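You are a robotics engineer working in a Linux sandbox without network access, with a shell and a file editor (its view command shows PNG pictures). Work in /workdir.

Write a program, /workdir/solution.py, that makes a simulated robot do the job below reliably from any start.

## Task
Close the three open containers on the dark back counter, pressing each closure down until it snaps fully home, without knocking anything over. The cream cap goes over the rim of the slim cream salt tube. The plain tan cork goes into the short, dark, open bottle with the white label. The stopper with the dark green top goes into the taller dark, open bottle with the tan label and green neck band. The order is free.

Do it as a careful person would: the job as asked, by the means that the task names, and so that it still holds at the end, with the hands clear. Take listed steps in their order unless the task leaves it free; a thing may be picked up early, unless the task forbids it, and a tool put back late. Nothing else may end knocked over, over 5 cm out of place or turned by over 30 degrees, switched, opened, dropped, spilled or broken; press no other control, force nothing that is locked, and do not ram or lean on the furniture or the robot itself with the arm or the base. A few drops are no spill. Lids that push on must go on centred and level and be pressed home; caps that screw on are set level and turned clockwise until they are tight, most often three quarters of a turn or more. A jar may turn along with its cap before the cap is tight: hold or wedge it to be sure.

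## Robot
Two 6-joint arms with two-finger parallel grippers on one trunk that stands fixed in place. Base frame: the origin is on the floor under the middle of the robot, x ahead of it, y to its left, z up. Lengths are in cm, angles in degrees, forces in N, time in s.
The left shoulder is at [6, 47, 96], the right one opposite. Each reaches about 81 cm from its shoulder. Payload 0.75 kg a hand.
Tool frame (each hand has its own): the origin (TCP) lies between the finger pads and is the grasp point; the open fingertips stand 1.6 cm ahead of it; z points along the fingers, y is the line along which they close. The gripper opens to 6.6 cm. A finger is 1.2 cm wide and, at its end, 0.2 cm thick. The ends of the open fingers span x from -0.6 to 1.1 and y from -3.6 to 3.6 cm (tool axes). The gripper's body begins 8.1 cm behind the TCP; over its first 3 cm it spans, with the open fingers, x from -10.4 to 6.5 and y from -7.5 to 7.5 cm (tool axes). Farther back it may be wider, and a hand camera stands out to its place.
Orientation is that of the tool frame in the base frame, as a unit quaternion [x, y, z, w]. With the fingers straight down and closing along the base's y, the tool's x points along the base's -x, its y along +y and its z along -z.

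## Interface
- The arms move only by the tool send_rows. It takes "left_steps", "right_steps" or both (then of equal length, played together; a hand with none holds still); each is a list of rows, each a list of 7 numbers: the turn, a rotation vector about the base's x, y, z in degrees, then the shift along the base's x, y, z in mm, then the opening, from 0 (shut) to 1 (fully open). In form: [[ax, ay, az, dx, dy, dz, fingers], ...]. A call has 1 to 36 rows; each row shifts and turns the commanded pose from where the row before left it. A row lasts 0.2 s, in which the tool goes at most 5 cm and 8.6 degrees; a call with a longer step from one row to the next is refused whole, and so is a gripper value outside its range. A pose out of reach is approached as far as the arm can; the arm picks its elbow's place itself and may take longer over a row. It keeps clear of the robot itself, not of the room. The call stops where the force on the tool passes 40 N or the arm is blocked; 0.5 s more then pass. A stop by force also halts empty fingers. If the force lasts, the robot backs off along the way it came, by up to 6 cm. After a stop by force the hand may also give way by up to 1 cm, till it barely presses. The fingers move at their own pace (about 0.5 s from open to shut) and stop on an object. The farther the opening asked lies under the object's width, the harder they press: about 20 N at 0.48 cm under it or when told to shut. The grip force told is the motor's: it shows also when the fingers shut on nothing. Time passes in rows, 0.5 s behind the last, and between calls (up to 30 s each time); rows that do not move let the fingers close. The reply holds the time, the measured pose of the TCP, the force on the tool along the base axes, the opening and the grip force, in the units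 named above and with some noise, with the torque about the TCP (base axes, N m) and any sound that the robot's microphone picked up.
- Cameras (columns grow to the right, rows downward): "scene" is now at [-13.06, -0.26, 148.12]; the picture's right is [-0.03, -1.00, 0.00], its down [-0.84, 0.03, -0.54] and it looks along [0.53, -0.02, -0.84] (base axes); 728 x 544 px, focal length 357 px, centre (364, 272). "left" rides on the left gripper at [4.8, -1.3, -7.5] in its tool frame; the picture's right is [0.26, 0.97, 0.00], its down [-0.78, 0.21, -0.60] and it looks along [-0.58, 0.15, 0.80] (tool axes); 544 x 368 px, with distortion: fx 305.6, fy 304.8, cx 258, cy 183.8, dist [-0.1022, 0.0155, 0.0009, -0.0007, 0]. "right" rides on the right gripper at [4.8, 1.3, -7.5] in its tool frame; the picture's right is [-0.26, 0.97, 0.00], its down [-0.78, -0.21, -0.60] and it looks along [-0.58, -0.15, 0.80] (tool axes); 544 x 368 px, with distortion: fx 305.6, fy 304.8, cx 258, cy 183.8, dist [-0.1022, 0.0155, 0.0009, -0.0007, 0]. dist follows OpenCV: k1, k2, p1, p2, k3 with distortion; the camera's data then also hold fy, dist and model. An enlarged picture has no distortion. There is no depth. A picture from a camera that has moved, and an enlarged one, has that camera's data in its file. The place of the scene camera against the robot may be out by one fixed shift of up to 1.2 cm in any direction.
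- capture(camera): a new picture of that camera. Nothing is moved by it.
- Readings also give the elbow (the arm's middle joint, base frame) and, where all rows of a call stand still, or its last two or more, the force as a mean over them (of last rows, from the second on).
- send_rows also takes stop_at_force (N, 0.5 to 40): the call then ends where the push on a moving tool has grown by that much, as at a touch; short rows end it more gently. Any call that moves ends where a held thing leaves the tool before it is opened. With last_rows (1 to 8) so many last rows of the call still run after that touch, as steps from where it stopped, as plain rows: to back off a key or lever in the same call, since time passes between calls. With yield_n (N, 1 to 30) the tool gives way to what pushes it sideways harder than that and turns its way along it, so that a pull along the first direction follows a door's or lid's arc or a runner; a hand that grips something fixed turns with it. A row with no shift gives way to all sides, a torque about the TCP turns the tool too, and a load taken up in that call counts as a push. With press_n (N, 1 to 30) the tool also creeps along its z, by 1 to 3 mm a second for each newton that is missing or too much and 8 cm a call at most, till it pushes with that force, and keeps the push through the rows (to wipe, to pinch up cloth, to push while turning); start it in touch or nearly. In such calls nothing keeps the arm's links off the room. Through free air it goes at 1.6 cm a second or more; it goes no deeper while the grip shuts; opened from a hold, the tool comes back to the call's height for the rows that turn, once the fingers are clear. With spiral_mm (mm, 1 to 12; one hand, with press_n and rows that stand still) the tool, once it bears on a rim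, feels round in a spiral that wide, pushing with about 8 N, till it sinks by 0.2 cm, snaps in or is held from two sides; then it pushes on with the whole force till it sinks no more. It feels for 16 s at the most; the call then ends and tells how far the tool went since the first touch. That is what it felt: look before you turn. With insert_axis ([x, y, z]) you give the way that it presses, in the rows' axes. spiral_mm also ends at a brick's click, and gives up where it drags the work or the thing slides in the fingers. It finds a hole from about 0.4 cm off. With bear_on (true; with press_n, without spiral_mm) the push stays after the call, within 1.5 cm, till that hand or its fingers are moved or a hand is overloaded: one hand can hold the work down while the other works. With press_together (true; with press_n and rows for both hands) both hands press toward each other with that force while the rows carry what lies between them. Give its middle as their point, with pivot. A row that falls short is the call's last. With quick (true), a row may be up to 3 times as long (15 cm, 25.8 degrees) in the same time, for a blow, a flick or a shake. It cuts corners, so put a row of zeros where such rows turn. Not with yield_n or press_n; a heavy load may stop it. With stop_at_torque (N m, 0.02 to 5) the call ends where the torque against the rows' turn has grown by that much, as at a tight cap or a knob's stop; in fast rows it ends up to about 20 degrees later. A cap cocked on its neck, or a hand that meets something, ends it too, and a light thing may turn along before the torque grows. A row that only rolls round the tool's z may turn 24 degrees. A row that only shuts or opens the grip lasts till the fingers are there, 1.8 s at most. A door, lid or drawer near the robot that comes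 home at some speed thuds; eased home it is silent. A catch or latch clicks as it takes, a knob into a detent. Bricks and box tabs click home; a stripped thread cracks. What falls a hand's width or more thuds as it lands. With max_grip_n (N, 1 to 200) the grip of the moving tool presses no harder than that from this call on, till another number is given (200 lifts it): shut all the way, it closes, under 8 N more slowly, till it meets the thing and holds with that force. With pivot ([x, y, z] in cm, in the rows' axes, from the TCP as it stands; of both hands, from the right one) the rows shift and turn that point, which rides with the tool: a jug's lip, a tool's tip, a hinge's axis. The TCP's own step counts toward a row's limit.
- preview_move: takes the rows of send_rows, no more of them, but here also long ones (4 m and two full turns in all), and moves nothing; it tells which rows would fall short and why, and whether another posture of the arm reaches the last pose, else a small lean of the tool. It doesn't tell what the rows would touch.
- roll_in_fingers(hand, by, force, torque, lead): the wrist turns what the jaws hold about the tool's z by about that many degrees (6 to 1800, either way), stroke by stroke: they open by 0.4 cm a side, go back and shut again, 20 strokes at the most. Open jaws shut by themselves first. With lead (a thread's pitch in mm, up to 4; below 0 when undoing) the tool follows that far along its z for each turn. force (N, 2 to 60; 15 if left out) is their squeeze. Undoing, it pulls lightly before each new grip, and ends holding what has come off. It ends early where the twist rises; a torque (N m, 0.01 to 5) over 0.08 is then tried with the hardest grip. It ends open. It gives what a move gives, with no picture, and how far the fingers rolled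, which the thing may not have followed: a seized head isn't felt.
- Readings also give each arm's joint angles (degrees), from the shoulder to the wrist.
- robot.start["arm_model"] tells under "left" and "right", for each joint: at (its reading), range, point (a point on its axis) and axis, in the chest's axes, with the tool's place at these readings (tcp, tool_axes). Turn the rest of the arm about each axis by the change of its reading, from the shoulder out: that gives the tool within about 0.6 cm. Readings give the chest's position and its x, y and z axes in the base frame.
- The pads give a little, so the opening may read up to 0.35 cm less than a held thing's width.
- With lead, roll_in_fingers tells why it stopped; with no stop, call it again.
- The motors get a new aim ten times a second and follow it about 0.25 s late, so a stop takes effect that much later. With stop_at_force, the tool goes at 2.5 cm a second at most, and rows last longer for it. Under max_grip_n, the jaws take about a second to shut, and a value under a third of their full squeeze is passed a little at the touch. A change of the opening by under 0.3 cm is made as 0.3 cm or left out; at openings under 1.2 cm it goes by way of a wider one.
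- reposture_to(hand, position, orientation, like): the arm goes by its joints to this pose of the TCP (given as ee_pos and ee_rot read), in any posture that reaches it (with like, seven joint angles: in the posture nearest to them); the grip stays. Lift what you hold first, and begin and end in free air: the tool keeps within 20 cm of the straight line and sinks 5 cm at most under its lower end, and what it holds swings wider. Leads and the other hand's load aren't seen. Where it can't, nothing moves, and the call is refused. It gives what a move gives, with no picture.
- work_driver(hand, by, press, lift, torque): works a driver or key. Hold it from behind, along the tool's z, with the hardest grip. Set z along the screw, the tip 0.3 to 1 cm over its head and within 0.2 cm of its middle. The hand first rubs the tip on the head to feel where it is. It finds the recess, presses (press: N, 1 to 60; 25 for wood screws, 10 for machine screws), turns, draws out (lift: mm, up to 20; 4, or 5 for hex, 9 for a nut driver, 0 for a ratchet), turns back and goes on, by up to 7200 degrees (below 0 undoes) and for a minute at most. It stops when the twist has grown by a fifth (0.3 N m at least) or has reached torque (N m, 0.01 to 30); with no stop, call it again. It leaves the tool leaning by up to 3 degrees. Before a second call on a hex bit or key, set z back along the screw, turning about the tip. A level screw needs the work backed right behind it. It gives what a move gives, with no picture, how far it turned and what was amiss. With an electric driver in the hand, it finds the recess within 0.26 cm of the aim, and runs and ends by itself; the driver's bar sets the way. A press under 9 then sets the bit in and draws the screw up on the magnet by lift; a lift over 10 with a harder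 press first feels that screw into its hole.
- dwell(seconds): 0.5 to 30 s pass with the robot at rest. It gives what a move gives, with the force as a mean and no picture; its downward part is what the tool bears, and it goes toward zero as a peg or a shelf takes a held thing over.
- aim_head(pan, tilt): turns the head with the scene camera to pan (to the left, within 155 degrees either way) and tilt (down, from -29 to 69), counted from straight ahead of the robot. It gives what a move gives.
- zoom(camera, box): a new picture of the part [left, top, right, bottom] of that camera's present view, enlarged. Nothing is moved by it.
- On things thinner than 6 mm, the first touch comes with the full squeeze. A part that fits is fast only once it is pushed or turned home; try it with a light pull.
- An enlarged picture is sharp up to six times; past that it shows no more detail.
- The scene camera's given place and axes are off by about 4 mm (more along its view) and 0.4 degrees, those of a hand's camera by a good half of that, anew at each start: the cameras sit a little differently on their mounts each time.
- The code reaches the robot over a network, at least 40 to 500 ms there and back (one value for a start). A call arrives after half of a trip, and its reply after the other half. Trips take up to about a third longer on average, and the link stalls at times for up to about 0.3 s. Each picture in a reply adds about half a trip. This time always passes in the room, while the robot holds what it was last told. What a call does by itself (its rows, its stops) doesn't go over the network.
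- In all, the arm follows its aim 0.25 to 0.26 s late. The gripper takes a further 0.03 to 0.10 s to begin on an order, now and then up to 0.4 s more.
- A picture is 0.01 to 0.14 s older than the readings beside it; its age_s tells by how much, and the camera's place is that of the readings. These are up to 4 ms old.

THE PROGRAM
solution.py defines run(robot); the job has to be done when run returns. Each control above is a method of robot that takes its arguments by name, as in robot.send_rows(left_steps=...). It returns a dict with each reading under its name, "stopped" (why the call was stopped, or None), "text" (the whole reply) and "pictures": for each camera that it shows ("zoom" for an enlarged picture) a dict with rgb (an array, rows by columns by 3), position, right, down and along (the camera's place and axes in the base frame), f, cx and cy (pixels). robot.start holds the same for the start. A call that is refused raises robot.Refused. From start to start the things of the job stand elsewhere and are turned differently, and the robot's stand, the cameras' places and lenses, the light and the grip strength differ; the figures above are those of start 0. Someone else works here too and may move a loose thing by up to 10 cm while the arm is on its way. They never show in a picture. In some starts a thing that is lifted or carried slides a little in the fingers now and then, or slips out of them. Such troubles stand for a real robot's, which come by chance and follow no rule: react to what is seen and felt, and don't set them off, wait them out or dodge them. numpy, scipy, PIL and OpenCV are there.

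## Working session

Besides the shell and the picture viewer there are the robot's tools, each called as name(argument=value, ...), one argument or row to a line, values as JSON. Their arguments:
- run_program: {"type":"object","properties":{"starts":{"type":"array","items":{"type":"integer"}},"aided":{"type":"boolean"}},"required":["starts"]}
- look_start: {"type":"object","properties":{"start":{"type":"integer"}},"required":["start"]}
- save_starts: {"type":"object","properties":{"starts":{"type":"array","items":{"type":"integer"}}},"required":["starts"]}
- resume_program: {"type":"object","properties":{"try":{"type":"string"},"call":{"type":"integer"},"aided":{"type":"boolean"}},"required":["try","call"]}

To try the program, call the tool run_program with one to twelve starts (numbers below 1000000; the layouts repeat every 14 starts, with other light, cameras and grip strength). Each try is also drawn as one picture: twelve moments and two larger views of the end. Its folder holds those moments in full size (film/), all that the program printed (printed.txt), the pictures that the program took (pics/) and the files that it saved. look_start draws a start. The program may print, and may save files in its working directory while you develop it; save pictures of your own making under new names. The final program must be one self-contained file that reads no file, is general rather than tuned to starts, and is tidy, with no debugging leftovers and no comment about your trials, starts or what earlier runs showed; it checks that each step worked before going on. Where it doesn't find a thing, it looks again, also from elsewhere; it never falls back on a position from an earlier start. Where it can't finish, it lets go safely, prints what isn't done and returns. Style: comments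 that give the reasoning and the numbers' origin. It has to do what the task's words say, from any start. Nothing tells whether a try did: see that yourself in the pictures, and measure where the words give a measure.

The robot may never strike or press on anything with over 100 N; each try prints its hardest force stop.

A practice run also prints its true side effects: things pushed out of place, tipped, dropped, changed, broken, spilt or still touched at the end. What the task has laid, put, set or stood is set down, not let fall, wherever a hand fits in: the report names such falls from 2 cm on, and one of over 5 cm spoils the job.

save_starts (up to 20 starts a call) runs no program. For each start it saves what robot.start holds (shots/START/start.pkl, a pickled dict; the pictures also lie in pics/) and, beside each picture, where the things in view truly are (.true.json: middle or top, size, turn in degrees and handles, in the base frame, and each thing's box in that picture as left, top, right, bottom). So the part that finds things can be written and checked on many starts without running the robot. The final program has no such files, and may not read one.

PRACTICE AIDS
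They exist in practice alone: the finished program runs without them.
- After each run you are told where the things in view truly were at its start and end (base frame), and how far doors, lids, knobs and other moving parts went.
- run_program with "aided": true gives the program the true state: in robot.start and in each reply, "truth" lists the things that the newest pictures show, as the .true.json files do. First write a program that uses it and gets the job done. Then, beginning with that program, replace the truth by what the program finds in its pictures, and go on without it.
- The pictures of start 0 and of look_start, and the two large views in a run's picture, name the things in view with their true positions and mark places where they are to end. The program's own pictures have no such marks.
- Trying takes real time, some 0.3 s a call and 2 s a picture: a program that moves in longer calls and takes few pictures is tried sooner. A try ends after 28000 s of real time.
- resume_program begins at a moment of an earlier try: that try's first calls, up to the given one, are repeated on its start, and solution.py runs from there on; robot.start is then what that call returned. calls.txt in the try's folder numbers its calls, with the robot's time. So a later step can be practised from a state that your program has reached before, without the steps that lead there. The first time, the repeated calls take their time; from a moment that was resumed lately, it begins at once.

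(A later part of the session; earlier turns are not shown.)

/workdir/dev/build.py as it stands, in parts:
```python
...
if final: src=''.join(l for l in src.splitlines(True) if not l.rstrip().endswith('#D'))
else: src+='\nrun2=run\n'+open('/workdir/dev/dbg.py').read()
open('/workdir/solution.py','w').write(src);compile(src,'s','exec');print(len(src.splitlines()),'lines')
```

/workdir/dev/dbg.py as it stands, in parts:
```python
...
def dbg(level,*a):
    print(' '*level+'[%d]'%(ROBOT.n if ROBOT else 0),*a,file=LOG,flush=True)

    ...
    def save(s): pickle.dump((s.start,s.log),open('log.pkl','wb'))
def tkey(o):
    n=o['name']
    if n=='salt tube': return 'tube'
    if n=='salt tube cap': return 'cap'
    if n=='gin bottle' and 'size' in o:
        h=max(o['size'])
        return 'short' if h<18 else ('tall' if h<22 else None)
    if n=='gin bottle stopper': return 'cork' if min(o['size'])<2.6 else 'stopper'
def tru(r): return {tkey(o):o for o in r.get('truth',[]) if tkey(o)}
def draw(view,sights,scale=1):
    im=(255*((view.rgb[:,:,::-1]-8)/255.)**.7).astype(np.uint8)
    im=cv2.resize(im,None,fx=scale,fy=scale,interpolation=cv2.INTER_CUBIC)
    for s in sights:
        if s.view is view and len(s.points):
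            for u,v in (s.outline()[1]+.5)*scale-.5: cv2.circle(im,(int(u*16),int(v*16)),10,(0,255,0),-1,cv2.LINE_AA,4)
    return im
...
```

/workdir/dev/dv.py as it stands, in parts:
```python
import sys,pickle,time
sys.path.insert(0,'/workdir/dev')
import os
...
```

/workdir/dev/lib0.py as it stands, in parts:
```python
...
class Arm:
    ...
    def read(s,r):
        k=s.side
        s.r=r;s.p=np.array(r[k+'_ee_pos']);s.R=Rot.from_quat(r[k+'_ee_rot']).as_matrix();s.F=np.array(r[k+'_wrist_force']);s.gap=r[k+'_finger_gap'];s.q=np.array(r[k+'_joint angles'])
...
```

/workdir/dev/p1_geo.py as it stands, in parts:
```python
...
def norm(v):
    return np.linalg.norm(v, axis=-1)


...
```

run_program(
  starts=[1,2,3,4,5,6,7,8,9,10,11,12],
  aided=true,
)

```text
start 1: the program ran to its end; ended at 14 s after 19 calls; force stops 0; side effects: none; picture: runs/012_start1/film.png
truly, at the start (base frame, cm): salt tube middle [42.1, -0.4, 78.4], turned -6.0 degrees; gin bottle middle [41.2, 19.0, 82.1], turned 10.0 degrees; gin bottle middle [40.3, -17.5, 84.5], turned 103.0 degrees; gin bottle stopper middle [36.0, 11.0, 75.5], turned -90.0 degrees; syrup bottle cap middle [51.0, -19.0, 94.6], turned -98.0 degrees; tall ribbed glass middle [52.0, 22.6, 80.2], turned -46.0 degrees; salt tube cap middle [38.0, 3.0, 75.0], turned -90.0 degrees; gin bottle stopper middle [37.0, -5.0, 75.5], turned -90.0 degrees; ribbed glass middle [52.0, 31.0, 78.4], turned -57.0 degrees; ribbed glass middle [60.5, 13.1, 78.4], turned 9.0 degrees; ribbed glass middle [60.5, 21.4, 78.4], turned -2.0 degrees; syrup bottle middle [51.0, -19.0, 84.6], turned -98.0 degrees; tall ribbed glass middle [60.5, 29.8, 80.2], turned -13.0 degrees; ribbed glass middle [52.0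, 39.0, 78.4], turned -68.0 degrees; tall ribbed glass middle [69.0, 12.4, 80.2], turned 64.0 degrees; snack dish middle [65.0, -3.7, 79.6], turned -90.0 degrees
truly, at the end (base frame, cm): salt tube middle [42.1, -0.4, 78.4], turned -6.0 degrees; gin bottle middle [41.2, 19.0, 82.1], turned 10.0 degrees; gin bottle middle [40.3, -17.5, 84.5], turned 103.0 degrees; syrup bottle cap middle [51.0, -19.0, 94.6], turned -98.0 degrees; wine cooler door middle [50.8, -45.1, 97.5], turned to 0.0 degrees (shut 0.0, open 88.0); vermouth bottle cap middle [58.5, -35.6, 106.2], turned -97.0 degrees; gin bottle stopper middle [36.0, 11.0, 75.5], turned -90.0 degrees; tall ribbed glass middle [52.0, 22.6, 80.2], turned -46.0 degrees; syrup bottle middle [51.0, -19.0, 84.6], turned -98.0 degrees; ribbed glass middle [52.0, 31.0, 78.4], turned -57.0 degrees; gin bottle stopper middle [37.0, -5.0, 75.5], turned -90.0 degrees; ribbed glass middle [52.0, 39.0, 78.4], turned -68.0 degrees; vermouth bottle middle [58.5, -35.6, 92.7], turned -97.0 degrees; salt tube cap middle [38.0, 3.0, 75.0], turned -90.0 degrees; white aperitif bottle cap middle [59.0, -50.8, 106.7], turned -106.0 degrees; tall ribbed glass middle [52.0, 47.5, 80.2], turned -79.0 degrees
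truly, parts that move: wine cooler door turns from 0 (shut) to 88 (open) degrees: 0 at the start, 0 to 0 on the way, 0 at the end

start 2: the program ran to its end; ended at 18 s after 19 calls; force stops 0; side effects: none; picture: runs/012_start2/film.png
truly, at the start (base frame, cm): salt tube middle [38.8, 9.7, 78.4], turned -39.0 degrees; gin bottle middle [33.4, 28.0, 82.1], turned 57.0 degrees; gin bottle middle [41.6, -2.8, 84.5], turned 65.0 degrees; syrup bottle cap middle [46.0, -14.0, 94.6], turned -98.0 degrees; gin bottle stopper middle [32.0, 0.0, 75.5], turned -90.0 degrees; tall ribbed glass middle [47.0, 27.6, 80.2], turned -46.0 degrees; salt tube cap middle [33.0, 8.0, 75.0], turned -90.0 degrees; syrup bottle middle [46.0, -14.0, 84.6], turned -98.0 degrees; gin bottle stopper middle [31.0, 16.0, 75.5], turned -90.0 degrees; ribbed glass middle [47.0, 36.0, 78.4], turned -57.0 degrees; tall ribbed glass middle [55.5, 34.8, 80.2], turned -13.0 degrees; ribbed glass middle [55.5, 26.4, 78.4], turned -2.0 degrees; ribbed glass middle [47.0, 44.0, 78.4], turned -68.0 degrees; ribbed glass middle [55.5, 18.1, 78.4], turned 9.0 degrees; vermouth bottle cap middle [53.5, -30.6, 106.2], turned -97.0 degrees; snack dish middle [60.0, 1.3, 79.6], turned -90.0 degrees
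truly, at the end (base frame, cm): salt tube middle [38.8, 9.7, 78.4], turned -39.0 degrees; gin bottle middle [33.4, 28.0, 82.1], turned 57.0 degrees; gin bottle middle [41.6, -2.8, 84.5], turned 65.0 degrees; wine cooler door middle [45.8, -40.1, 97.5], turned to 0.0 degrees (shut 0.0, open 88.0); syrup bottle cap middle [46.0, -14.0, 94.6], turned -98.0 degrees; vermouth bottle cap middle [53.5, -30.6, 106.2], turned -97.0 degrees; gin bottle stopper middle [31.0, 16.0, 75.5], turned -90.0 degrees; tall ribbed glass middle [47.0, 27.6, 80.2], turned -46.0 degrees; white aperitif bottle cap middle [54.0, -45.8, 106.7], turned -106.0 degrees; vermouth bottle middle [53.5, -30.6, 92.7], turned -97.0 degrees; ribbed glass middle [47.0, 36.0, 78.4], turned -57.0 degrees; salt tube cap middle [33.0, 8.0, 75.0], turned -90.0 degrees; syrup bottle middle [46.0, -14.0, 84.6], turned -98.0 degrees; ribbed glass middle [47.0, 44.0, 78.4], turned -68.0 degrees; ball scoop middle [58.4, -36.4, 122.3], turned -145.0 degrees; vermouth bottle cap middle [53.5, -53.0, 105.1], turned -109.0 degrees
truly, parts that move: wine cooler door turns from 0 (shut) to 88 (open) degrees: 0 at the start, 0 to 0 on the way, 0 at the end

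start 3: the program ran to its end; ended at 19 s after 19 calls; force stops 0; side effects: none; picture: runs/012_start3/film.png
truly, at the start (base frame, cm): salt tube middle [43.1, -2.8, 78.4], turned -124.0 degrees; gin bottle middle [32.1, 15.5, 82.1], turned 134.0 degrees; gin bottle middle [40.6, -27.5, 84.5], turned 83.0 degrees; syrup bottle cap middle [51.0, -24.0, 94.6], turned -98.0 degrees; syrup bottle middle [51.0, -24.0, 84.6], turned -98.0 degrees; gin bottle stopper middle [36.0, 6.0, 75.5], turned -90.0 degrees; gin bottle stopper middle [37.0, -10.0, 75.5], turned -90.0 degrees; wine cooler door middle [50.8, -50.1, 97.5], turned to 0.0 degrees (shut 0.0, open 88.0); salt tube cap middle [38.0, -2.0, 75.0], turned -90.0 degrees; vermouth bottle middle [58.5, -40.6, 92.7], turned -97.0 degrees; tall ribbed glass middle [52.0, 17.6, 80.2], turned -46.0 degrees; ribbed glass middle [52.0, 26.0, 78.4], turned -57.0 degrees; amaro bottle cap middle [75.0, -18.4, 102.9], turned -108.0 degrees; ball scoop middle [63.4, -46.4, 122.3], turned -145.0 degrees; white aperitif bottle cap middle [59.0, -55.8, 106.7], turned -106.0 degrees; ribbed glass middle [60.5, 8.1, 78.4], turned 9.0 degrees
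truly, at the end (base frame, cm): salt tube middle [43.1, -2.8, 78.4], turned -124.0 degrees; gin bottle middle [32.1, 15.5, 82.1], turned 134.0 degrees; gin bottle middle [40.6, -27.5, 84.5], turned 83.0 degrees; syrup bottle cap middle [51.0, -24.0, 94.6], turned -98.0 degrees; wine cooler door middle [50.8, -50.1, 97.5], turned to 0.0 degrees (shut 0.0, open 88.0); vermouth bottle cap middle [58.5, -40.6, 106.2], turned -97.0 degrees; gin bottle stopper middle [37.0, -10.0, 75.5], turned -90.0 degrees; syrup bottle middle [51.0, -24.0, 84.6], turned -98.0 degrees; ribbed glass middle [52.0, 26.0, 78.4], turned -57.0 degrees; tall ribbed glass middle [52.0, 17.6, 80.2], turned -46.0 degrees; ribbed glass middle [52.0, 34.0, 78.4], turned -68.0 degrees; gin bottle stopper middle [36.0, 6.0, 75.5], turned -90.0 degrees; tall ribbed glass middle [52.0, 42.5, 80.2], turned -79.0 degrees; vermouth bottle middle [58.5, -40.6, 92.7], turned -97.0 degrees; salt tube cap middle [38.0, -2.0, 75.0], turned -90.0 degrees
truly, parts that move: wine cooler door turns from 0 (shut) to 88 (open) degrees: 0 at the start, 0 to 0 on the way, 0 at the end

start 4: the program ran to its end; ended at 14 s after 19 calls; force stops 0; side effects: none; picture: runs/012_start4/film.png
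truly, at the start (base frame, cm): salt tube middle [43.1, 1.5, 78.4], turned 103.0 degrees; gin bottle middle [33.5, 20.4, 82.1], turned 139.0 degrees; gin bottle middle [43.1, -8.6, 84.5], turned -175.0 degrees; syrup bottle cap middle [51.0, -19.0, 94.6], turned -98.0 degrees; gin bottle stopper middle [37.0, -5.0, 75.5], turned -90.0 degrees; salt tube cap middle [38.0, 3.0, 75.0], turned -90.0 degrees; gin bottle stopper middle [36.0, 11.0, 75.5], turned -90.0 degrees; tall ribbed glass middle [52.0, 22.6, 80.2], turned -46.0 degrees; syrup bottle middle [51.0, -19.0, 84.6], turned -98.0 degrees; ribbed glass middle [52.0, 31.0, 78.4], turned -57.0 degrees; ribbed glass middle [60.5, 13.1, 78.4], turned 9.0 degrees; vermouth bottle cap middle [58.5, -35.6, 106.2], turned -97.0 degrees; ribbed glass middle [60.5, 21.4, 78.4], turned -2.0 degrees; tall ribbed glass middle [60.5, 29.8, 80.2], turned -13.0 degrees; ribbed glass middle [52.0, 39.0, 78.4], turned -68.0 degrees
truly, at the end (base frame, cm): salt tube middle [43.1, 1.5, 78.4], turned 103.0 degrees; gin bottle middle [33.5, 20.4, 82.1], turned 139.0 degrees; gin bottle middle [43.1, -8.6, 84.5], turned -175.0 degrees; syrup bottle cap middle [51.0, -19.0, 94.6], turned -98.0 degrees; wine cooler door middle [50.8, -45.1, 97.5], turned to 0.0 degrees (shut 0.0, open 88.0); gin bottle stopper middle [36.0, 11.0, 75.5], turned -90.0 degrees; vermouth bottle cap middle [58.5, -35.6, 106.2], turned -97.0 degrees; tall ribbed glass middle [52.0, 22.6, 80.2], turned -46.0 degrees; ribbed glass middle [52.0, 31.0, 78.4], turned -57.0 degrees; syrup bottle middle [51.0, -19.0, 84.6], turned -98.0 degrees; gin bottle stopper middle [37.0, -5.0, 75.5], turned -90.0 degrees; ribbed glass middle [52.0, 39.0, 78.4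], turned -68.0 degrees; vermouth bottle middle [58.5, -35.6, 92.7], turned -97.0 degrees; salt tube cap middle [38.0, 3.0, 75.0], turned -90.0 degrees; tall ribbed glass middle [52.0, 47.5, 80.2], turned -79.0 degrees; white aperitif bottle cap middle [59.0, -50.8, 106.7], turned -106.0 degrees
truly, parts that move: wine cooler door turns from 0 (shut) to 88 (open) degrees: 0 at the start, 0 to 0 on the way, 0 at the end

start 5: the program ran to its end; ended at 25 s after 19 calls; force stops 0; side effects: none; picture: runs/012_start5/film.png
truly, at the start (base frame, cm): salt tube middle [42.9, 3.4, 78.4], turned 144.0 degrees; gin bottle middle [36.1, 27.7, 82.1], turned 44.0 degrees; gin bottle middle [40.7, -13.6, 84.5], turned 154.0 degrees; syrup bottle cap middle [51.0, -14.0, 94.6], turned -98.0 degrees; gin bottle stopper middle [37.0, 0.0, 75.5], turned -90.0 degrees; syrup bottle middle [51.0, -14.0, 84.6], turned -98.0 degrees; gin bottle stopper middle [36.0, 16.0, 75.5], turned -90.0 degrees; salt tube cap middle [38.0, 8.0, 75.0], turned -90.0 degrees; tall ribbed glass middle [52.0, 27.6, 80.2], turned -46.0 degrees; vermouth bottle cap middle [58.5, -30.6, 106.2], turned -97.0 degrees; wine cooler door middle [50.8, -40.1, 97.5], turned to 0.0 degrees (shut 0.0, open 88.0); ribbed glass middle [52.0, 36.0, 78.4], turned -57.0 degrees; vermouth bottle middle [58.5, -30.6, 92.7], turned -97.0 degrees; ribbed glass middle [60.5, 18.1, 78.4], turned 9.0 degrees; ribbed glass middle [60.5, 26.4, 78.4], turned -2.0 degrees; tall ribbed glass middle [60.5, 34.8, 80.2], turned -13.0 degrees
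truly, at the end (base frame, cm): salt tube middle [42.9, 3.4, 78.4], turned 144.0 degrees; gin bottle middle [36.1, 27.7, 82.1], turned 44.0 degrees; gin bottle middle [40.7, -13.6, 84.5], turned 154.0 degrees; wine cooler door middle [50.8, -40.1, 97.5], turned to 0.0 degrees (shut 0.0, open 88.0); syrup bottle cap middle [51.0, -14.0, 94.6], turned -98.0 degrees; gin bottle stopper middle [36.0, 16.0, 75.5], turned -90.0 degrees; vermouth bottle cap middle [58.5, -30.6, 106.2], turned -97.0 degrees; tall ribbed glass middle [52.0, 27.6, 80.2], turned -46.0 degrees; salt tube cap middle [38.0, 8.0, 75.0], turned -90.0 degrees; ribbed glass middle [52.0, 36.0, 78.4], turned -57.0 degrees; white aperitif bottle cap middle [59.0, -45.8, 106.7], turned -106.0 degrees; syrup bottle middle [51.0, -14.0, 84.6], turned -98.0 degrees; vermouth bottle middle [58.5, -30.6, 92.7], turned -97.0 degrees; ribbed glass middle [52.0, 44.0, 78.4], turned -68.0 degrees; gin bottle stopper middle [37.0, 0.0, 75.5], turned -90.0 degrees; vermouth bottle cap middle [58.5, -53.0, 105.1], turned -109.0 degrees
truly, parts that move: wine cooler door turns from 0 (shut) to 88 (open) degrees: 0 at the start, 0 to 0 on the way, 0 at the end

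start 6: the program ran to its end; ended at 26 s after 19 calls; force stops 0; side effects: none; picture: runs/012_start6/film.png
truly, at the start (base frame, cm): salt tube middle [33.1, -0.8, 78.4], turned -92.0 degrees; gin bottle middle [31.5, 17.8, 82.1], turned 143.0 degrees; gin bottle middle [32.3, -20.5, 84.5], turned 167.0 degrees; syrup bottle cap middle [51.0, -24.0, 94.6], turned -98.0 degrees; gin bottle stopper middle [37.0, -10.0, 75.5], turned -90.0 degrees; salt tube cap middle [38.0, -2.0, 75.0], turned -90.0 degrees; syrup bottle middle [51.0, -24.0, 84.6], turned -98.0 degrees; gin bottle stopper middle [36.0, 6.0, 75.5], turned -90.0 degrees; tall ribbed glass middle [52.0, 17.6, 80.2], turned -46.0 degrees; wine cooler door middle [50.8, -50.1, 97.5], turned to 0.0 degrees (shut 0.0, open 88.0); vermouth bottle middle [58.5, -40.6, 92.7], turned -97.0 degrees; snack dish middle [65.0, -8.6, 79.6], turned -90.0 degrees; snack dish middle [65.0, -8.6, 78.8], turned -90.0 degrees; amaro bottle cap middle [75.0, -18.4, 102.9], turned -108.0 degrees; snack dish middle [65.0, -8.6, 78.1], turned -90.0 degrees; ribbed glass middle [52.0, 26.0, 78.4], turned -57.0 degrees
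truly, at the end (base frame, cm): salt tube middle [33.1, -0.8, 78.4], turned -92.0 degrees; gin bottle middle [31.5, 17.8, 82.1], turned 143.0 degrees; gin bottle middle [32.3, -20.5, 84.5], turned 167.0 degrees; syrup bottle cap middle [51.0, -24.0, 94.6], turned -98.0 degrees; wine cooler door middle [50.8, -50.1, 97.5], turned to 0.0 degrees (shut 0.0, open 88.0); gin bottle stopper middle [37.0, -10.0, 75.5], turned -90.0 degrees; vermouth bottle cap middle [58.5, -40.6, 106.2], turned -97.0 degrees; syrup bottle middle [51.0, -24.0, 84.6], turned -98.0 degrees; gin bottle stopper middle [36.0, 6.0, 75.5], turned -90.0 degrees; tall ribbed glass middle [52.0, 17.6, 80.2], turned -46.0 degrees; ribbed glass middle [52.0, 26.0, 78.4], turned -57.0 degrees; ribbed glass middle [52.0, 34.0, 78.4], turned -68.0 degrees; tall ribbed glass middle [52.0, 42.5, 80.2], turned -79.0 degrees; vermouth bottle middle [58.5, -40.6, 92.7], turned -97.0 degrees; salt tube cap middle [38.0, -2.0, 75.0], turned -90.0 degrees
truly, parts that move: wine cooler door turns from 0 (shut) to 88 (open) degrees: 0 at the start, 0 to 0 on the way, 0 at the end

start 7: the program ran to its end; ended at 21 s after 19 calls; force stops 0; side effects: none; picture: runs/012_start7/film.png
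truly, at the start (base frame, cm): salt tube middle [32.2, -1.2, 78.4], turned 178.0 degrees; gin bottle middle [32.5, 15.2, 82.1], turned -33.0 degrees; gin bottle middle [37.1, -23.8, 84.5], turned 47.0 degrees; syrup bottle cap middle [51.0, -24.0, 94.6], turned -98.0 degrees; syrup bottle middle [51.0, -24.0, 84.6], turned -98.0 degrees; gin bottle stopper middle [37.0, -10.0, 75.5], turned -90.0 degrees; gin bottle stopper middle [36.0, 6.0, 75.5], turned -90.0 degrees; wine cooler door middle [50.8, -50.1, 97.5], turned to 0.0 degrees (shut 0.0, open 88.0); salt tube cap middle [38.0, -2.0, 75.0], turned -90.0 degrees; vermouth bottle middle [58.5, -40.6, 92.7], turned -97.0 degrees; tall ribbed glass middle [52.0, 17.6, 80.2], turned -46.0 degrees; amaro bottle cap middle [75.0, -18.4, 102.9], turned -108.0 degrees; snack dish middle [65.0, -8.7, 79.6], turned -90.0 degrees; ball scoop middle [63.4, -46.4, 122.3], turned -145.0 degrees; ribbed glass middle [52.0, 26.0, 78.4], turned -57.0 degrees; snack dish middle [65.0, -8.7, 78.8], turned -90.0 degrees
truly, at the end (base frame, cm): salt tube middle [32.2, -1.2, 78.4], turned 178.0 degrees; gin bottle middle [32.5, 15.2, 82.1], turned -33.0 degrees; gin bottle middle [37.1, -23.8, 84.5], turned 47.0 degrees; syrup bottle cap middle [51.0, -24.0, 94.6], turned -98.0 degrees; wine cooler door middle [50.8, -50.1, 97.5], turned to 0.0 degrees (shut 0.0, open 88.0); gin bottle stopper middle [37.0, -10.0, 75.5], turned -90.0 degrees; vermouth bottle cap middle [58.5, -40.6, 106.2], turned -97.0 degrees; syrup bottle middle [51.0, -24.0, 84.6], turned -98.0 degrees; tall ribbed glass middle [52.0, 17.6, 80.2], turned -46.0 degrees; gin bottle stopper middle [36.0, 6.0, 75.5], turned -90.0 degrees; ribbed glass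 middle [52.0, 26.0, 78.4], turned -57.0 degrees; ribbed glass middle [52.0, 34.0, 78.4], turned -68.0 degrees; tall ribbed glass middle [52.0, 42.5, 80.2], turned -79.0 degrees; salt tube cap middle [38.0, -2.0, 75.0], turned -90.0 degrees; vermouth bottle middle [58.5, -40.6, 92.7], turned -97.0 degrees
truly, parts that move: wine cooler door turns from 0 (shut) to 88 (open) degrees: 0 at the start, 0 to 0 on the way, 0 at the end

start 8: the program ran to its end; ended at 14 s after 18 calls; force stops 0; side effects: none; picture: runs/012_start8/film.png
truly, at the start (base frame, cm): salt tube middle [31.8, 3.2, 78.4], turned -20.0 degrees; gin bottle middle [32.8, 22.3, 82.1], turned -174.0 degrees; gin bottle middle [40.1, -11.7, 84.5], turned 108.0 degrees; syrup bottle cap middle [51.0, -14.0, 94.6], turned -98.0 degrees; tall ribbed glass middle [52.0, 27.6, 80.2], turned -46.0 degrees; gin bottle stopper middle [36.0, 16.0, 75.5], turned -90.0 degrees; gin bottle stopper middle [37.0, 0.0, 75.5], turned -90.0 degrees; salt tube cap middle [38.0, 8.0, 75.0], turned -90.0 degrees; ribbed glass middle [52.0, 36.0, 78.4], turned -57.0 degrees; syrup bottle middle [51.0, -14.0, 84.6], turned -98.0 degrees; ribbed glass middle [60.5, 18.1, 78.4], turned 9.0 degrees; ribbed glass middle [60.5, 26.4, 78.4], turned -2.0 degrees; tall ribbed glass middle [60.5, 34.8, 80.2], turned -13.0 degrees; ribbed glass middle [52.0, 44.0, 78.4], turned -68.0 degrees; vermouth bottle cap middle [58.5, -30.6, 106.2], turned -97.0 degrees; tall ribbed glass middle [69.0, 17.4, 80.2], turned 64.0 degrees
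truly, at the end (base frame, cm): salt tube middle [31.8, 3.2, 78.4], turned -20.0 degrees; gin bottle middle [32.8, 22.3, 82.1], turned -174.0 degrees; gin bottle middle [40.1, -11.7, 84.5], turned 108.0 degrees; wine cooler door middle [50.8, -40.1, 97.5], turned to 0.0 degrees (shut 0.0, open 88.0); syrup bottle cap middle [51.0, -14.0, 94.6], turned -98.0 degrees; gin bottle stopper middle [36.0, 16.0, 75.5], turned -90.0 degrees; vermouth bottle cap middle [58.5, -30.6, 106.2], turned -97.0 degrees; tall ribbed glass middle [52.0, 27.6, 80.2], turned -46.0 degrees; salt tube cap middle [38.0, 8.0, 75.0], turned -90.0 degrees; ribbed glass middle [52.0, 36.0, 78.4], turned -57.0 degrees; white aperitif bottle cap middle [59.0, -45.8, 106.7], turned -106.0 degrees; vermouth bottle middle [58.5, -30.6, 92.7], turned -97.0 degrees; syrup bottle middle [51.0, -14.0, 84.6], turned -98.0 degrees; ribbed glass middle [52.0, 44.0, 78.4], turned -68.0 degrees; gin bottle stopper middle [37.0, 0.0, 75.5], turned -90.0 degrees; vermouth bottle cap middle [58.5, -53.0, 105.1], turned -109.0 degrees
truly, parts that move: wine cooler door turns from 0 (shut) to 88 (open) degrees: 0 at the start, 0 to 0 on the way, 0 at the end

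start 9: the program ran to its end; ended at 19 s after 18 calls; force stops 0; side effects: none; picture: runs/012_start9/film.png
truly, at the start (base frame, cm): salt tube middle [37.6, -1.4, 78.4], turned -97.0 degrees; gin bottle middle [42.7, 21.7, 82.1], turned -38.0 degrees; gin bottle middle [45.7, -25.2, 84.5], turned -91.0 degrees; gin bottle stopper middle [41.0, 6.0, 75.5], turned -90.0 degrees; syrup bottle cap middle [56.0, -24.0, 94.6], turned -98.0 degrees; salt tube cap middle [43.0, -2.0, 75.0], turned -90.0 degrees; gin bottle stopper middle [42.0, -10.0, 75.5], turned -90.0 degrees; tall ribbed glass middle [57.0, 17.6, 80.2], turned -46.0 degrees; ribbed glass middle [57.0, 26.0, 78.4], turned -57.0 degrees; syrup bottle middle [56.0, -24.0, 84.6], turned -98.0 degrees
truly, at the end (base frame, cm): salt tube middle [37.6, -1.4, 78.4], turned -97.0 degrees; gin bottle middle [42.7, 21.7, 82.1], turned -38.0 degrees; gin bottle middle [45.7, -25.2, 84.5], turned -91.0 degrees; syrup bottle cap middle [56.0, -24.0, 94.6], turned -98.0 degrees; gin bottle stopper middle [42.0, -10.0, 75.5], turned -90.0 degrees; wine cooler door middle [55.8, -50.1, 97.5], turned to 0.0 degrees (shut 0.0, open 88.0); gin bottle stopper middle [41.0, 6.0, 75.5], turned -90.0 degrees; syrup bottle middle [56.0, -24.0, 84.6], turned -98.0 degrees; vermouth bottle cap middle [63.5, -40.6, 106.2], turned -97.0 degrees; ribbed glass middle [57.0, 26.0, 78.4], turned -57.0 degrees; tall ribbed glass middle [57.0, 17.6, 80.2], turned -46.0 degrees; ribbed glass middle [57.0, 34.0, 78.4], turned -68.0 degrees; tall ribbed glass middle [57.0, 42.5, 80.2], turned -79.0 degrees
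truly, parts that move: wine cooler door turns from 0 (shut) to 88 (open) degrees: 0 at the start, 0 to 0 on the way, 0 at the end

start 10: the program ran to its end; ended at 17 s after 19 calls; force stops 0; side effects: none; picture: runs/012_start10/film.png
truly, at the start (base frame, cm): salt tube middle [41.3, -15.1, 78.4], turned 152.0 degrees; gin bottle middle [31.7, 16.3, 82.1], turned 58.0 degrees; gin bottle middle [26.8, -18.4, 84.5], turned -20.0 degrees; syrup bottle cap middle [46.0, -24.0, 94.6], turned -98.0 degrees; gin bottle stopper middle [31.0, 6.0, 75.5], turned -90.0 degrees; salt tube cap middle [33.0, -2.0, 75.0], turned -90.0 degrees; vermouth bottle cap middle [53.5, -40.6, 106.2], turned -97.0 degrees; tall ribbed glass middle [47.0, 17.6, 80.2], turned -46.0 degrees; gin bottle stopper middle [32.0, -10.0, 75.5], turned -90.0 degrees; syrup bottle middle [46.0, -24.0, 84.6], turned -98.0 degrees; ribbed glass middle [55.5, 8.1, 78.4], turned 9.0 degrees; wine cooler door middle [45.8, -50.1, 97.5], turned to 0.0 degrees (shut 0.0, open 88.0); ribbed glass middle [47.0, 26.0, 78.4], turned -57.0 degrees; ribbed glass middle [55.5, 16.4, 78.4], turned -2.0 degrees; vermouth bottle middle [53.5, -40.6, 92.7], turned -97.0 degrees; amaro bottle cap middle [70.0, -18.4, 102.9], turned -108.0 degrees
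truly, at the end (base frame, cm): salt tube middle [41.3, -15.1, 78.4], turned 152.0 degrees; gin bottle middle [31.7, 16.3, 82.1], turned 58.0 degrees; gin bottle middle [26.8, -18.4, 84.5], turned -20.0 degrees; syrup bottle cap middle [46.0, -24.0, 94.6], turned -98.0 degrees; wine cooler door middle [45.8, -50.1, 97.5], turned to 0.0 degrees (shut 0.0, open 88.0); vermouth bottle cap middle [53.5, -40.6, 106.2], turned -97.0 degrees; syrup bottle middle [46.0, -24.0, 84.6], turned -98.0 degrees; gin bottle stopper middle [32.0, -10.0, 75.5], turned -90.0 degrees; tall ribbed glass middle [47.0, 17.6, 80.2], turned -46.0 degrees; ribbed glass middle [47.0, 26.0, 78.4], turned -57.0 degrees; ribbed glass middle [47.0, 34.0, 78.4], turned -68.0 degrees; tall ribbed glass middle [47.0, 42.5, 80.2], turned -79.0 degrees; gin bottle stopper middle [31.0, 6.0, 75.5], turned -90.0 degrees; vermouth bottle middle [53.5, -40.6, 92.7], turned -97.0 degrees; salt tube cap middle [33.0, -2.0, 75.0], turned -90.0 degrees; tall ribbed glass middle [55.5, 24.8, 80.2], turned -13.0 degrees
truly, parts that move: wine cooler door turns from 0 (shut) to 88 (open) degrees: 0 at the start, 0 to 0 on the way, 0 at the end

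start 11: the program ran to its end; ended at 13 s after 19 calls; force stops 0; side effects: none; picture: runs/012_start11/film.png
truly, at the start (base frame, cm): salt tube middle [46.7, 5.3, 78.4], turned 84.0 degrees; gin bottle middle [30.9, 18.8, 82.1], turned 38.0 degrees; gin bottle middle [33.9, -11.1, 84.5], turned -177.0 degrees; syrup bottle cap middle [51.0, -19.0, 94.6], turned -98.0 degrees; tall ribbed glass middle [52.0, 22.6, 80.2], turned -46.0 degrees; gin bottle stopper middle [37.0, -5.0, 75.5], turned -90.0 degrees; syrup bottle middle [51.0, -19.0, 84.6], turned -98.0 degrees; gin bottle stopper middle [36.0, 11.0, 75.5], turned -90.0 degrees; ribbed glass middle [52.0, 31.0, 78.4], turned -57.0 degrees; salt tube cap middle [38.0, 3.0, 75.0], turned -90.0 degrees; ribbed glass middle [52.0, 39.0, 78.4], turned -68.0 degrees; tall ribbed glass middle [60.5, 29.8, 80.2], turned -13.0 degrees; ribbed glass middle [60.5, 21.4, 78.4], turned -2.0 degrees; ribbed glass middle [60.5, 13.1, 78.4], turned 9.0 degrees; wine cooler door middle [50.8, -45.1, 97.5], turned to 0.0 degrees (shut 0.0, open 88.0); tall ribbed glass middle [52.0, 47.5, 80.2], turned -79.0 degrees
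truly, at the end (base frame, cm): salt tube middle [46.7, 5.3, 78.4], turned 84.0 degrees; gin bottle middle [30.9, 18.8, 82.1], turned 38.0 degrees; gin bottle middle [33.9, -11.1, 84.5], turned -177.0 degrees; syrup bottle cap middle [51.0, -19.0, 94.6], turned -98.0 degrees; wine cooler door middle [50.8, -45.1, 97.5], turned to 0.0 degrees (shut 0.0, open 88.0); gin bottle stopper middle [36.0, 11.0, 75.5], turned -90.0 degrees; vermouth bottle cap middle [58.5, -35.6, 106.2], turned -97.0 degrees; tall ribbed glass middle [52.0, 22.6, 80.2], turned -46.0 degrees; ribbed glass middle [52.0, 31.0, 78.4], turned -57.0 degrees; syrup bottle middle [51.0, -19.0, 84.6], turned -98.0 degrees; gin bottle stopper middle [37.0, -5.0, 75.5], turned -90.0 degrees; ribbed glass middle [52.0, 39.0, 78.4], turned -68.0 degrees; vermouth bottle middle [58.5, -35.6, 92.7], turned -97.0 degrees; salt tube cap middle [38.0, 3.0, 75.0], turned -90.0 degrees; tall ribbed glass middle [52.0, 47.5, 80.2], turned -79.0 degrees; white aperitif bottle cap middle [59.0, -50.8, 106.7], turned -106.0 degrees
truly, parts that move: wine cooler door turns from 0 (shut) to 88 (open) degrees: 0 at the start, 0 to 0 on the way, 0 at the end

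start 12: the program ran to its end; ended at 14 s after 19 calls; force stops 0; side effects: none; picture: runs/012_start12/film.png
truly, at the start (base frame, cm): salt tube middle [37.1, -9.4, 78.4], turned -144.0 degrees; gin bottle middle [30.3, 13.5, 82.1], turned -169.0 degrees; gin bottle middle [33.5, -17.1, 84.5], turned 23.0 degrees; syrup bottle cap middle [46.0, -24.0, 94.6], turned -98.0 degrees; vermouth bottle cap middle [53.5, -40.6, 106.2], turned -97.0 degrees; syrup bottle middle [46.0, -24.0, 84.6], turned -98.0 degrees; gin bottle stopper middle [31.0, 6.0, 75.5], turned -90.0 degrees; wine cooler door middle [45.8, -50.1, 97.5], turned to 0.0 degrees (shut 0.0, open 88.0); tall ribbed glass middle [47.0, 17.6, 80.2], turned -46.0 degrees; vermouth bottle middle [53.5, -40.6, 92.7], turned -97.0 degrees; gin bottle stopper middle [32.0, -10.0, 75.5], turned -90.0 degrees; salt tube cap middle [33.0, -2.0, 75.0], turned -90.0 degrees; amaro bottle cap middle [70.0, -18.4, 102.9], turned -108.0 degrees; ribbed glass middle [47.0, 26.0, 78.4], turned -57.0 degrees; ball scoop middle [58.4, -46.4, 122.3], turned -145.0 degrees; ribbed glass middle [55.5, 8.1, 78.4], turned 9.0 degrees
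truly, at the end (base frame, cm): salt tube middle [37.1, -9.4, 78.4], turned -144.0 degrees; gin bottle middle [30.3, 13.5, 82.1], turned -169.0 degrees; gin bottle middle [33.5, -17.1, 84.5], turned 23.0 degrees; syrup bottle cap middle [46.0, -24.0, 94.6], turned -98.0 degrees; wine cooler door middle [45.8, -50.1, 97.5], turned to 0.0 degrees (shut 0.0, open 88.0); vermouth bottle cap middle [53.5, -40.6, 106.2], turned -97.0 degrees; syrup bottle middle [46.0, -24.0, 84.6], turned -98.0 degrees; gin bottle stopper middle [32.0, -10.0, 75.5], turned -90.0 degrees; ribbed glass middle [47.0, 26.0, 78.4], turned -57.0 degrees; tall ribbed glass middle [47.0, 17.6, 80.2], turned -46.0 degrees; ribbed glass middle [47.0, 34.0, 78.4], turned -68.0 degrees; tall ribbed glass middle [47.0, 42.5, 80.2], turned -79.0 degrees; gin bottle stopper middle [31.0, 6.0, 75.5], turned -90.0 degrees; vermouth bottle middle [53.5, -40.6, 92.7], turned -97.0 degrees; salt tube cap middle [33.0, -2.0, 75.0], turned -90.0 degrees; tall ribbed glass middle [55.5, 24.8, 80.2], turned -13.0 degrees
truly, parts that move: wine cooler door turns from 0 (shut) to 88 (open) degrees: 0 at the start, 0 to 0 on the way, 0 at the end
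```

```bash
cd /workdir && cat > dev/s1.py <<'E'
import sys,re,pickle,numpy as np
sys.path.insert(0,'/workdir/dev')
src=open('/workdir/dev/dbg.py').read();exec(src[src.index('def tkey'):src.index('def draw')])
for s in range(1,13):
    T=tru(pickle.load(open(f'/workdir/runs/012_start{s}/log.pkl','rb'))[0]);o=[]
    for l in open(f'/workdir/runs/012_start{s}/dbg.txt'):
        if 'cands' in l:
            n=l.split()[2];c=eval(l[l.index('[(')::]);o.append(f"{n[:3]} {c[0][0]}/{c[1][0] if len(c)>1 else '-'} d{np.linalg.norm(np.array(c[0][1])-T[n]['centre'][:2]):.1f}")
    print(s,' | '.join(o))
E
python3 dev/s1.py
```

```text
1 tal 0.53/0.32 d0.2 | sho 0.48/0.33 d0.6 | tub 0.85/0.78 d0.3 | cor 0.71/0.11 d0.3 | sto 0.49/0.14 d0.3 | cap 0.85/0.56 d0.2
2 tal 0.51/0.30 d0.9 | sho 0.50/0.48 d0.6 | tub 0.84/0.39 d0.8 | cor 0.71/0.13 d1.0 | sto 0.47/0.39 d1.0 | cap 0.84/0.82 d0.9
3 tal 0.61/0.59 d0.6 | sho 0.59/0.37 d0.5 | tub 0.84/0.44 d0.7 | cor 0.77/0.15 d0.5 | sto 0.50/0.14 d0.6 | cap 0.87/0.60 d0.5
4 tal 0.63/0.38 d0.5 | sho 0.52/0.49 d0.4 | tub 0.82/0.43 d0.4 | cor 0.69/0.11 d0.3 | sto 0.46/0.15 d0.4 | cap 0.83/0.45 d0.6
5 tal 0.54/0.49 d0.6 | sho 0.50/0.48 d0.5 | tub 0.78/0.38 d0.4 | cor 0.66/0.11 d0.4 | sto 0.52/0.49 d0.4 | cap 0.86/0.46 d0.4
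6 tal 0.55/0.32 d1.1 | sho 0.52/0.28 d0.7 | tub 0.75/0.45 d0.9 | cor 0.70/0.14 d0.9 | sto 0.49/0.13 d0.9 | cap 0.59/0.42 d1.0
7 tal 0.48/0.30 d1.1 | sho 0.46/0.29 d0.5 | tub 0.65/0.39 d0.5 | cor 0.73/0.18 d0.7 | sto 0.48/0.16 d0.7 | cap 0.61/0.48 d0.8
8 tal 0.48/0.33 d1.2 | sho 0.46/0.29 d0.4 | tub 0.84/0.42 d0.6 | cor 0.72/0.27 d0.7 | sto 0.51/0.49 d0.8 | cap 0.85/- d0.7
9 tal 0.53/0.33 d1.4 | sho 0.39/0.23 d0.7 | tub 0.70/0.37 d0.9 | cor 0.74/0.15 d0.9 | sto 0.44/0.13 d1.2 | cap 0.53/- d1.1
10 tal 0.55/0.29 d0.9 | sho 0.46/0.30 d0.9 | tub 0.83/0.59 d0.9 | cor 0.70/0.13 d0.8 | sto 0.48/0.16 d0.9 | cap 0.88/0.53 d0.9
11 tal 0.53/0.52 d1.0 | sho 0.51/0.24 d0.9 | tub 0.83/0.47 d1.4 | cor 0.72/0.13 d1.1 | sto 0.45/0.14 d1.3 | cap 0.84/0.50 d1.2
12 tal 0.54/0.51 d1.1 | sho 0.48/0.44 d0.8 | tub 0.79/0.46 d1.0 | cor 0.77/0.13 d0.9 | sto 0.51/0.14 d0.9 | cap 0.92/0.57 d0.9
```

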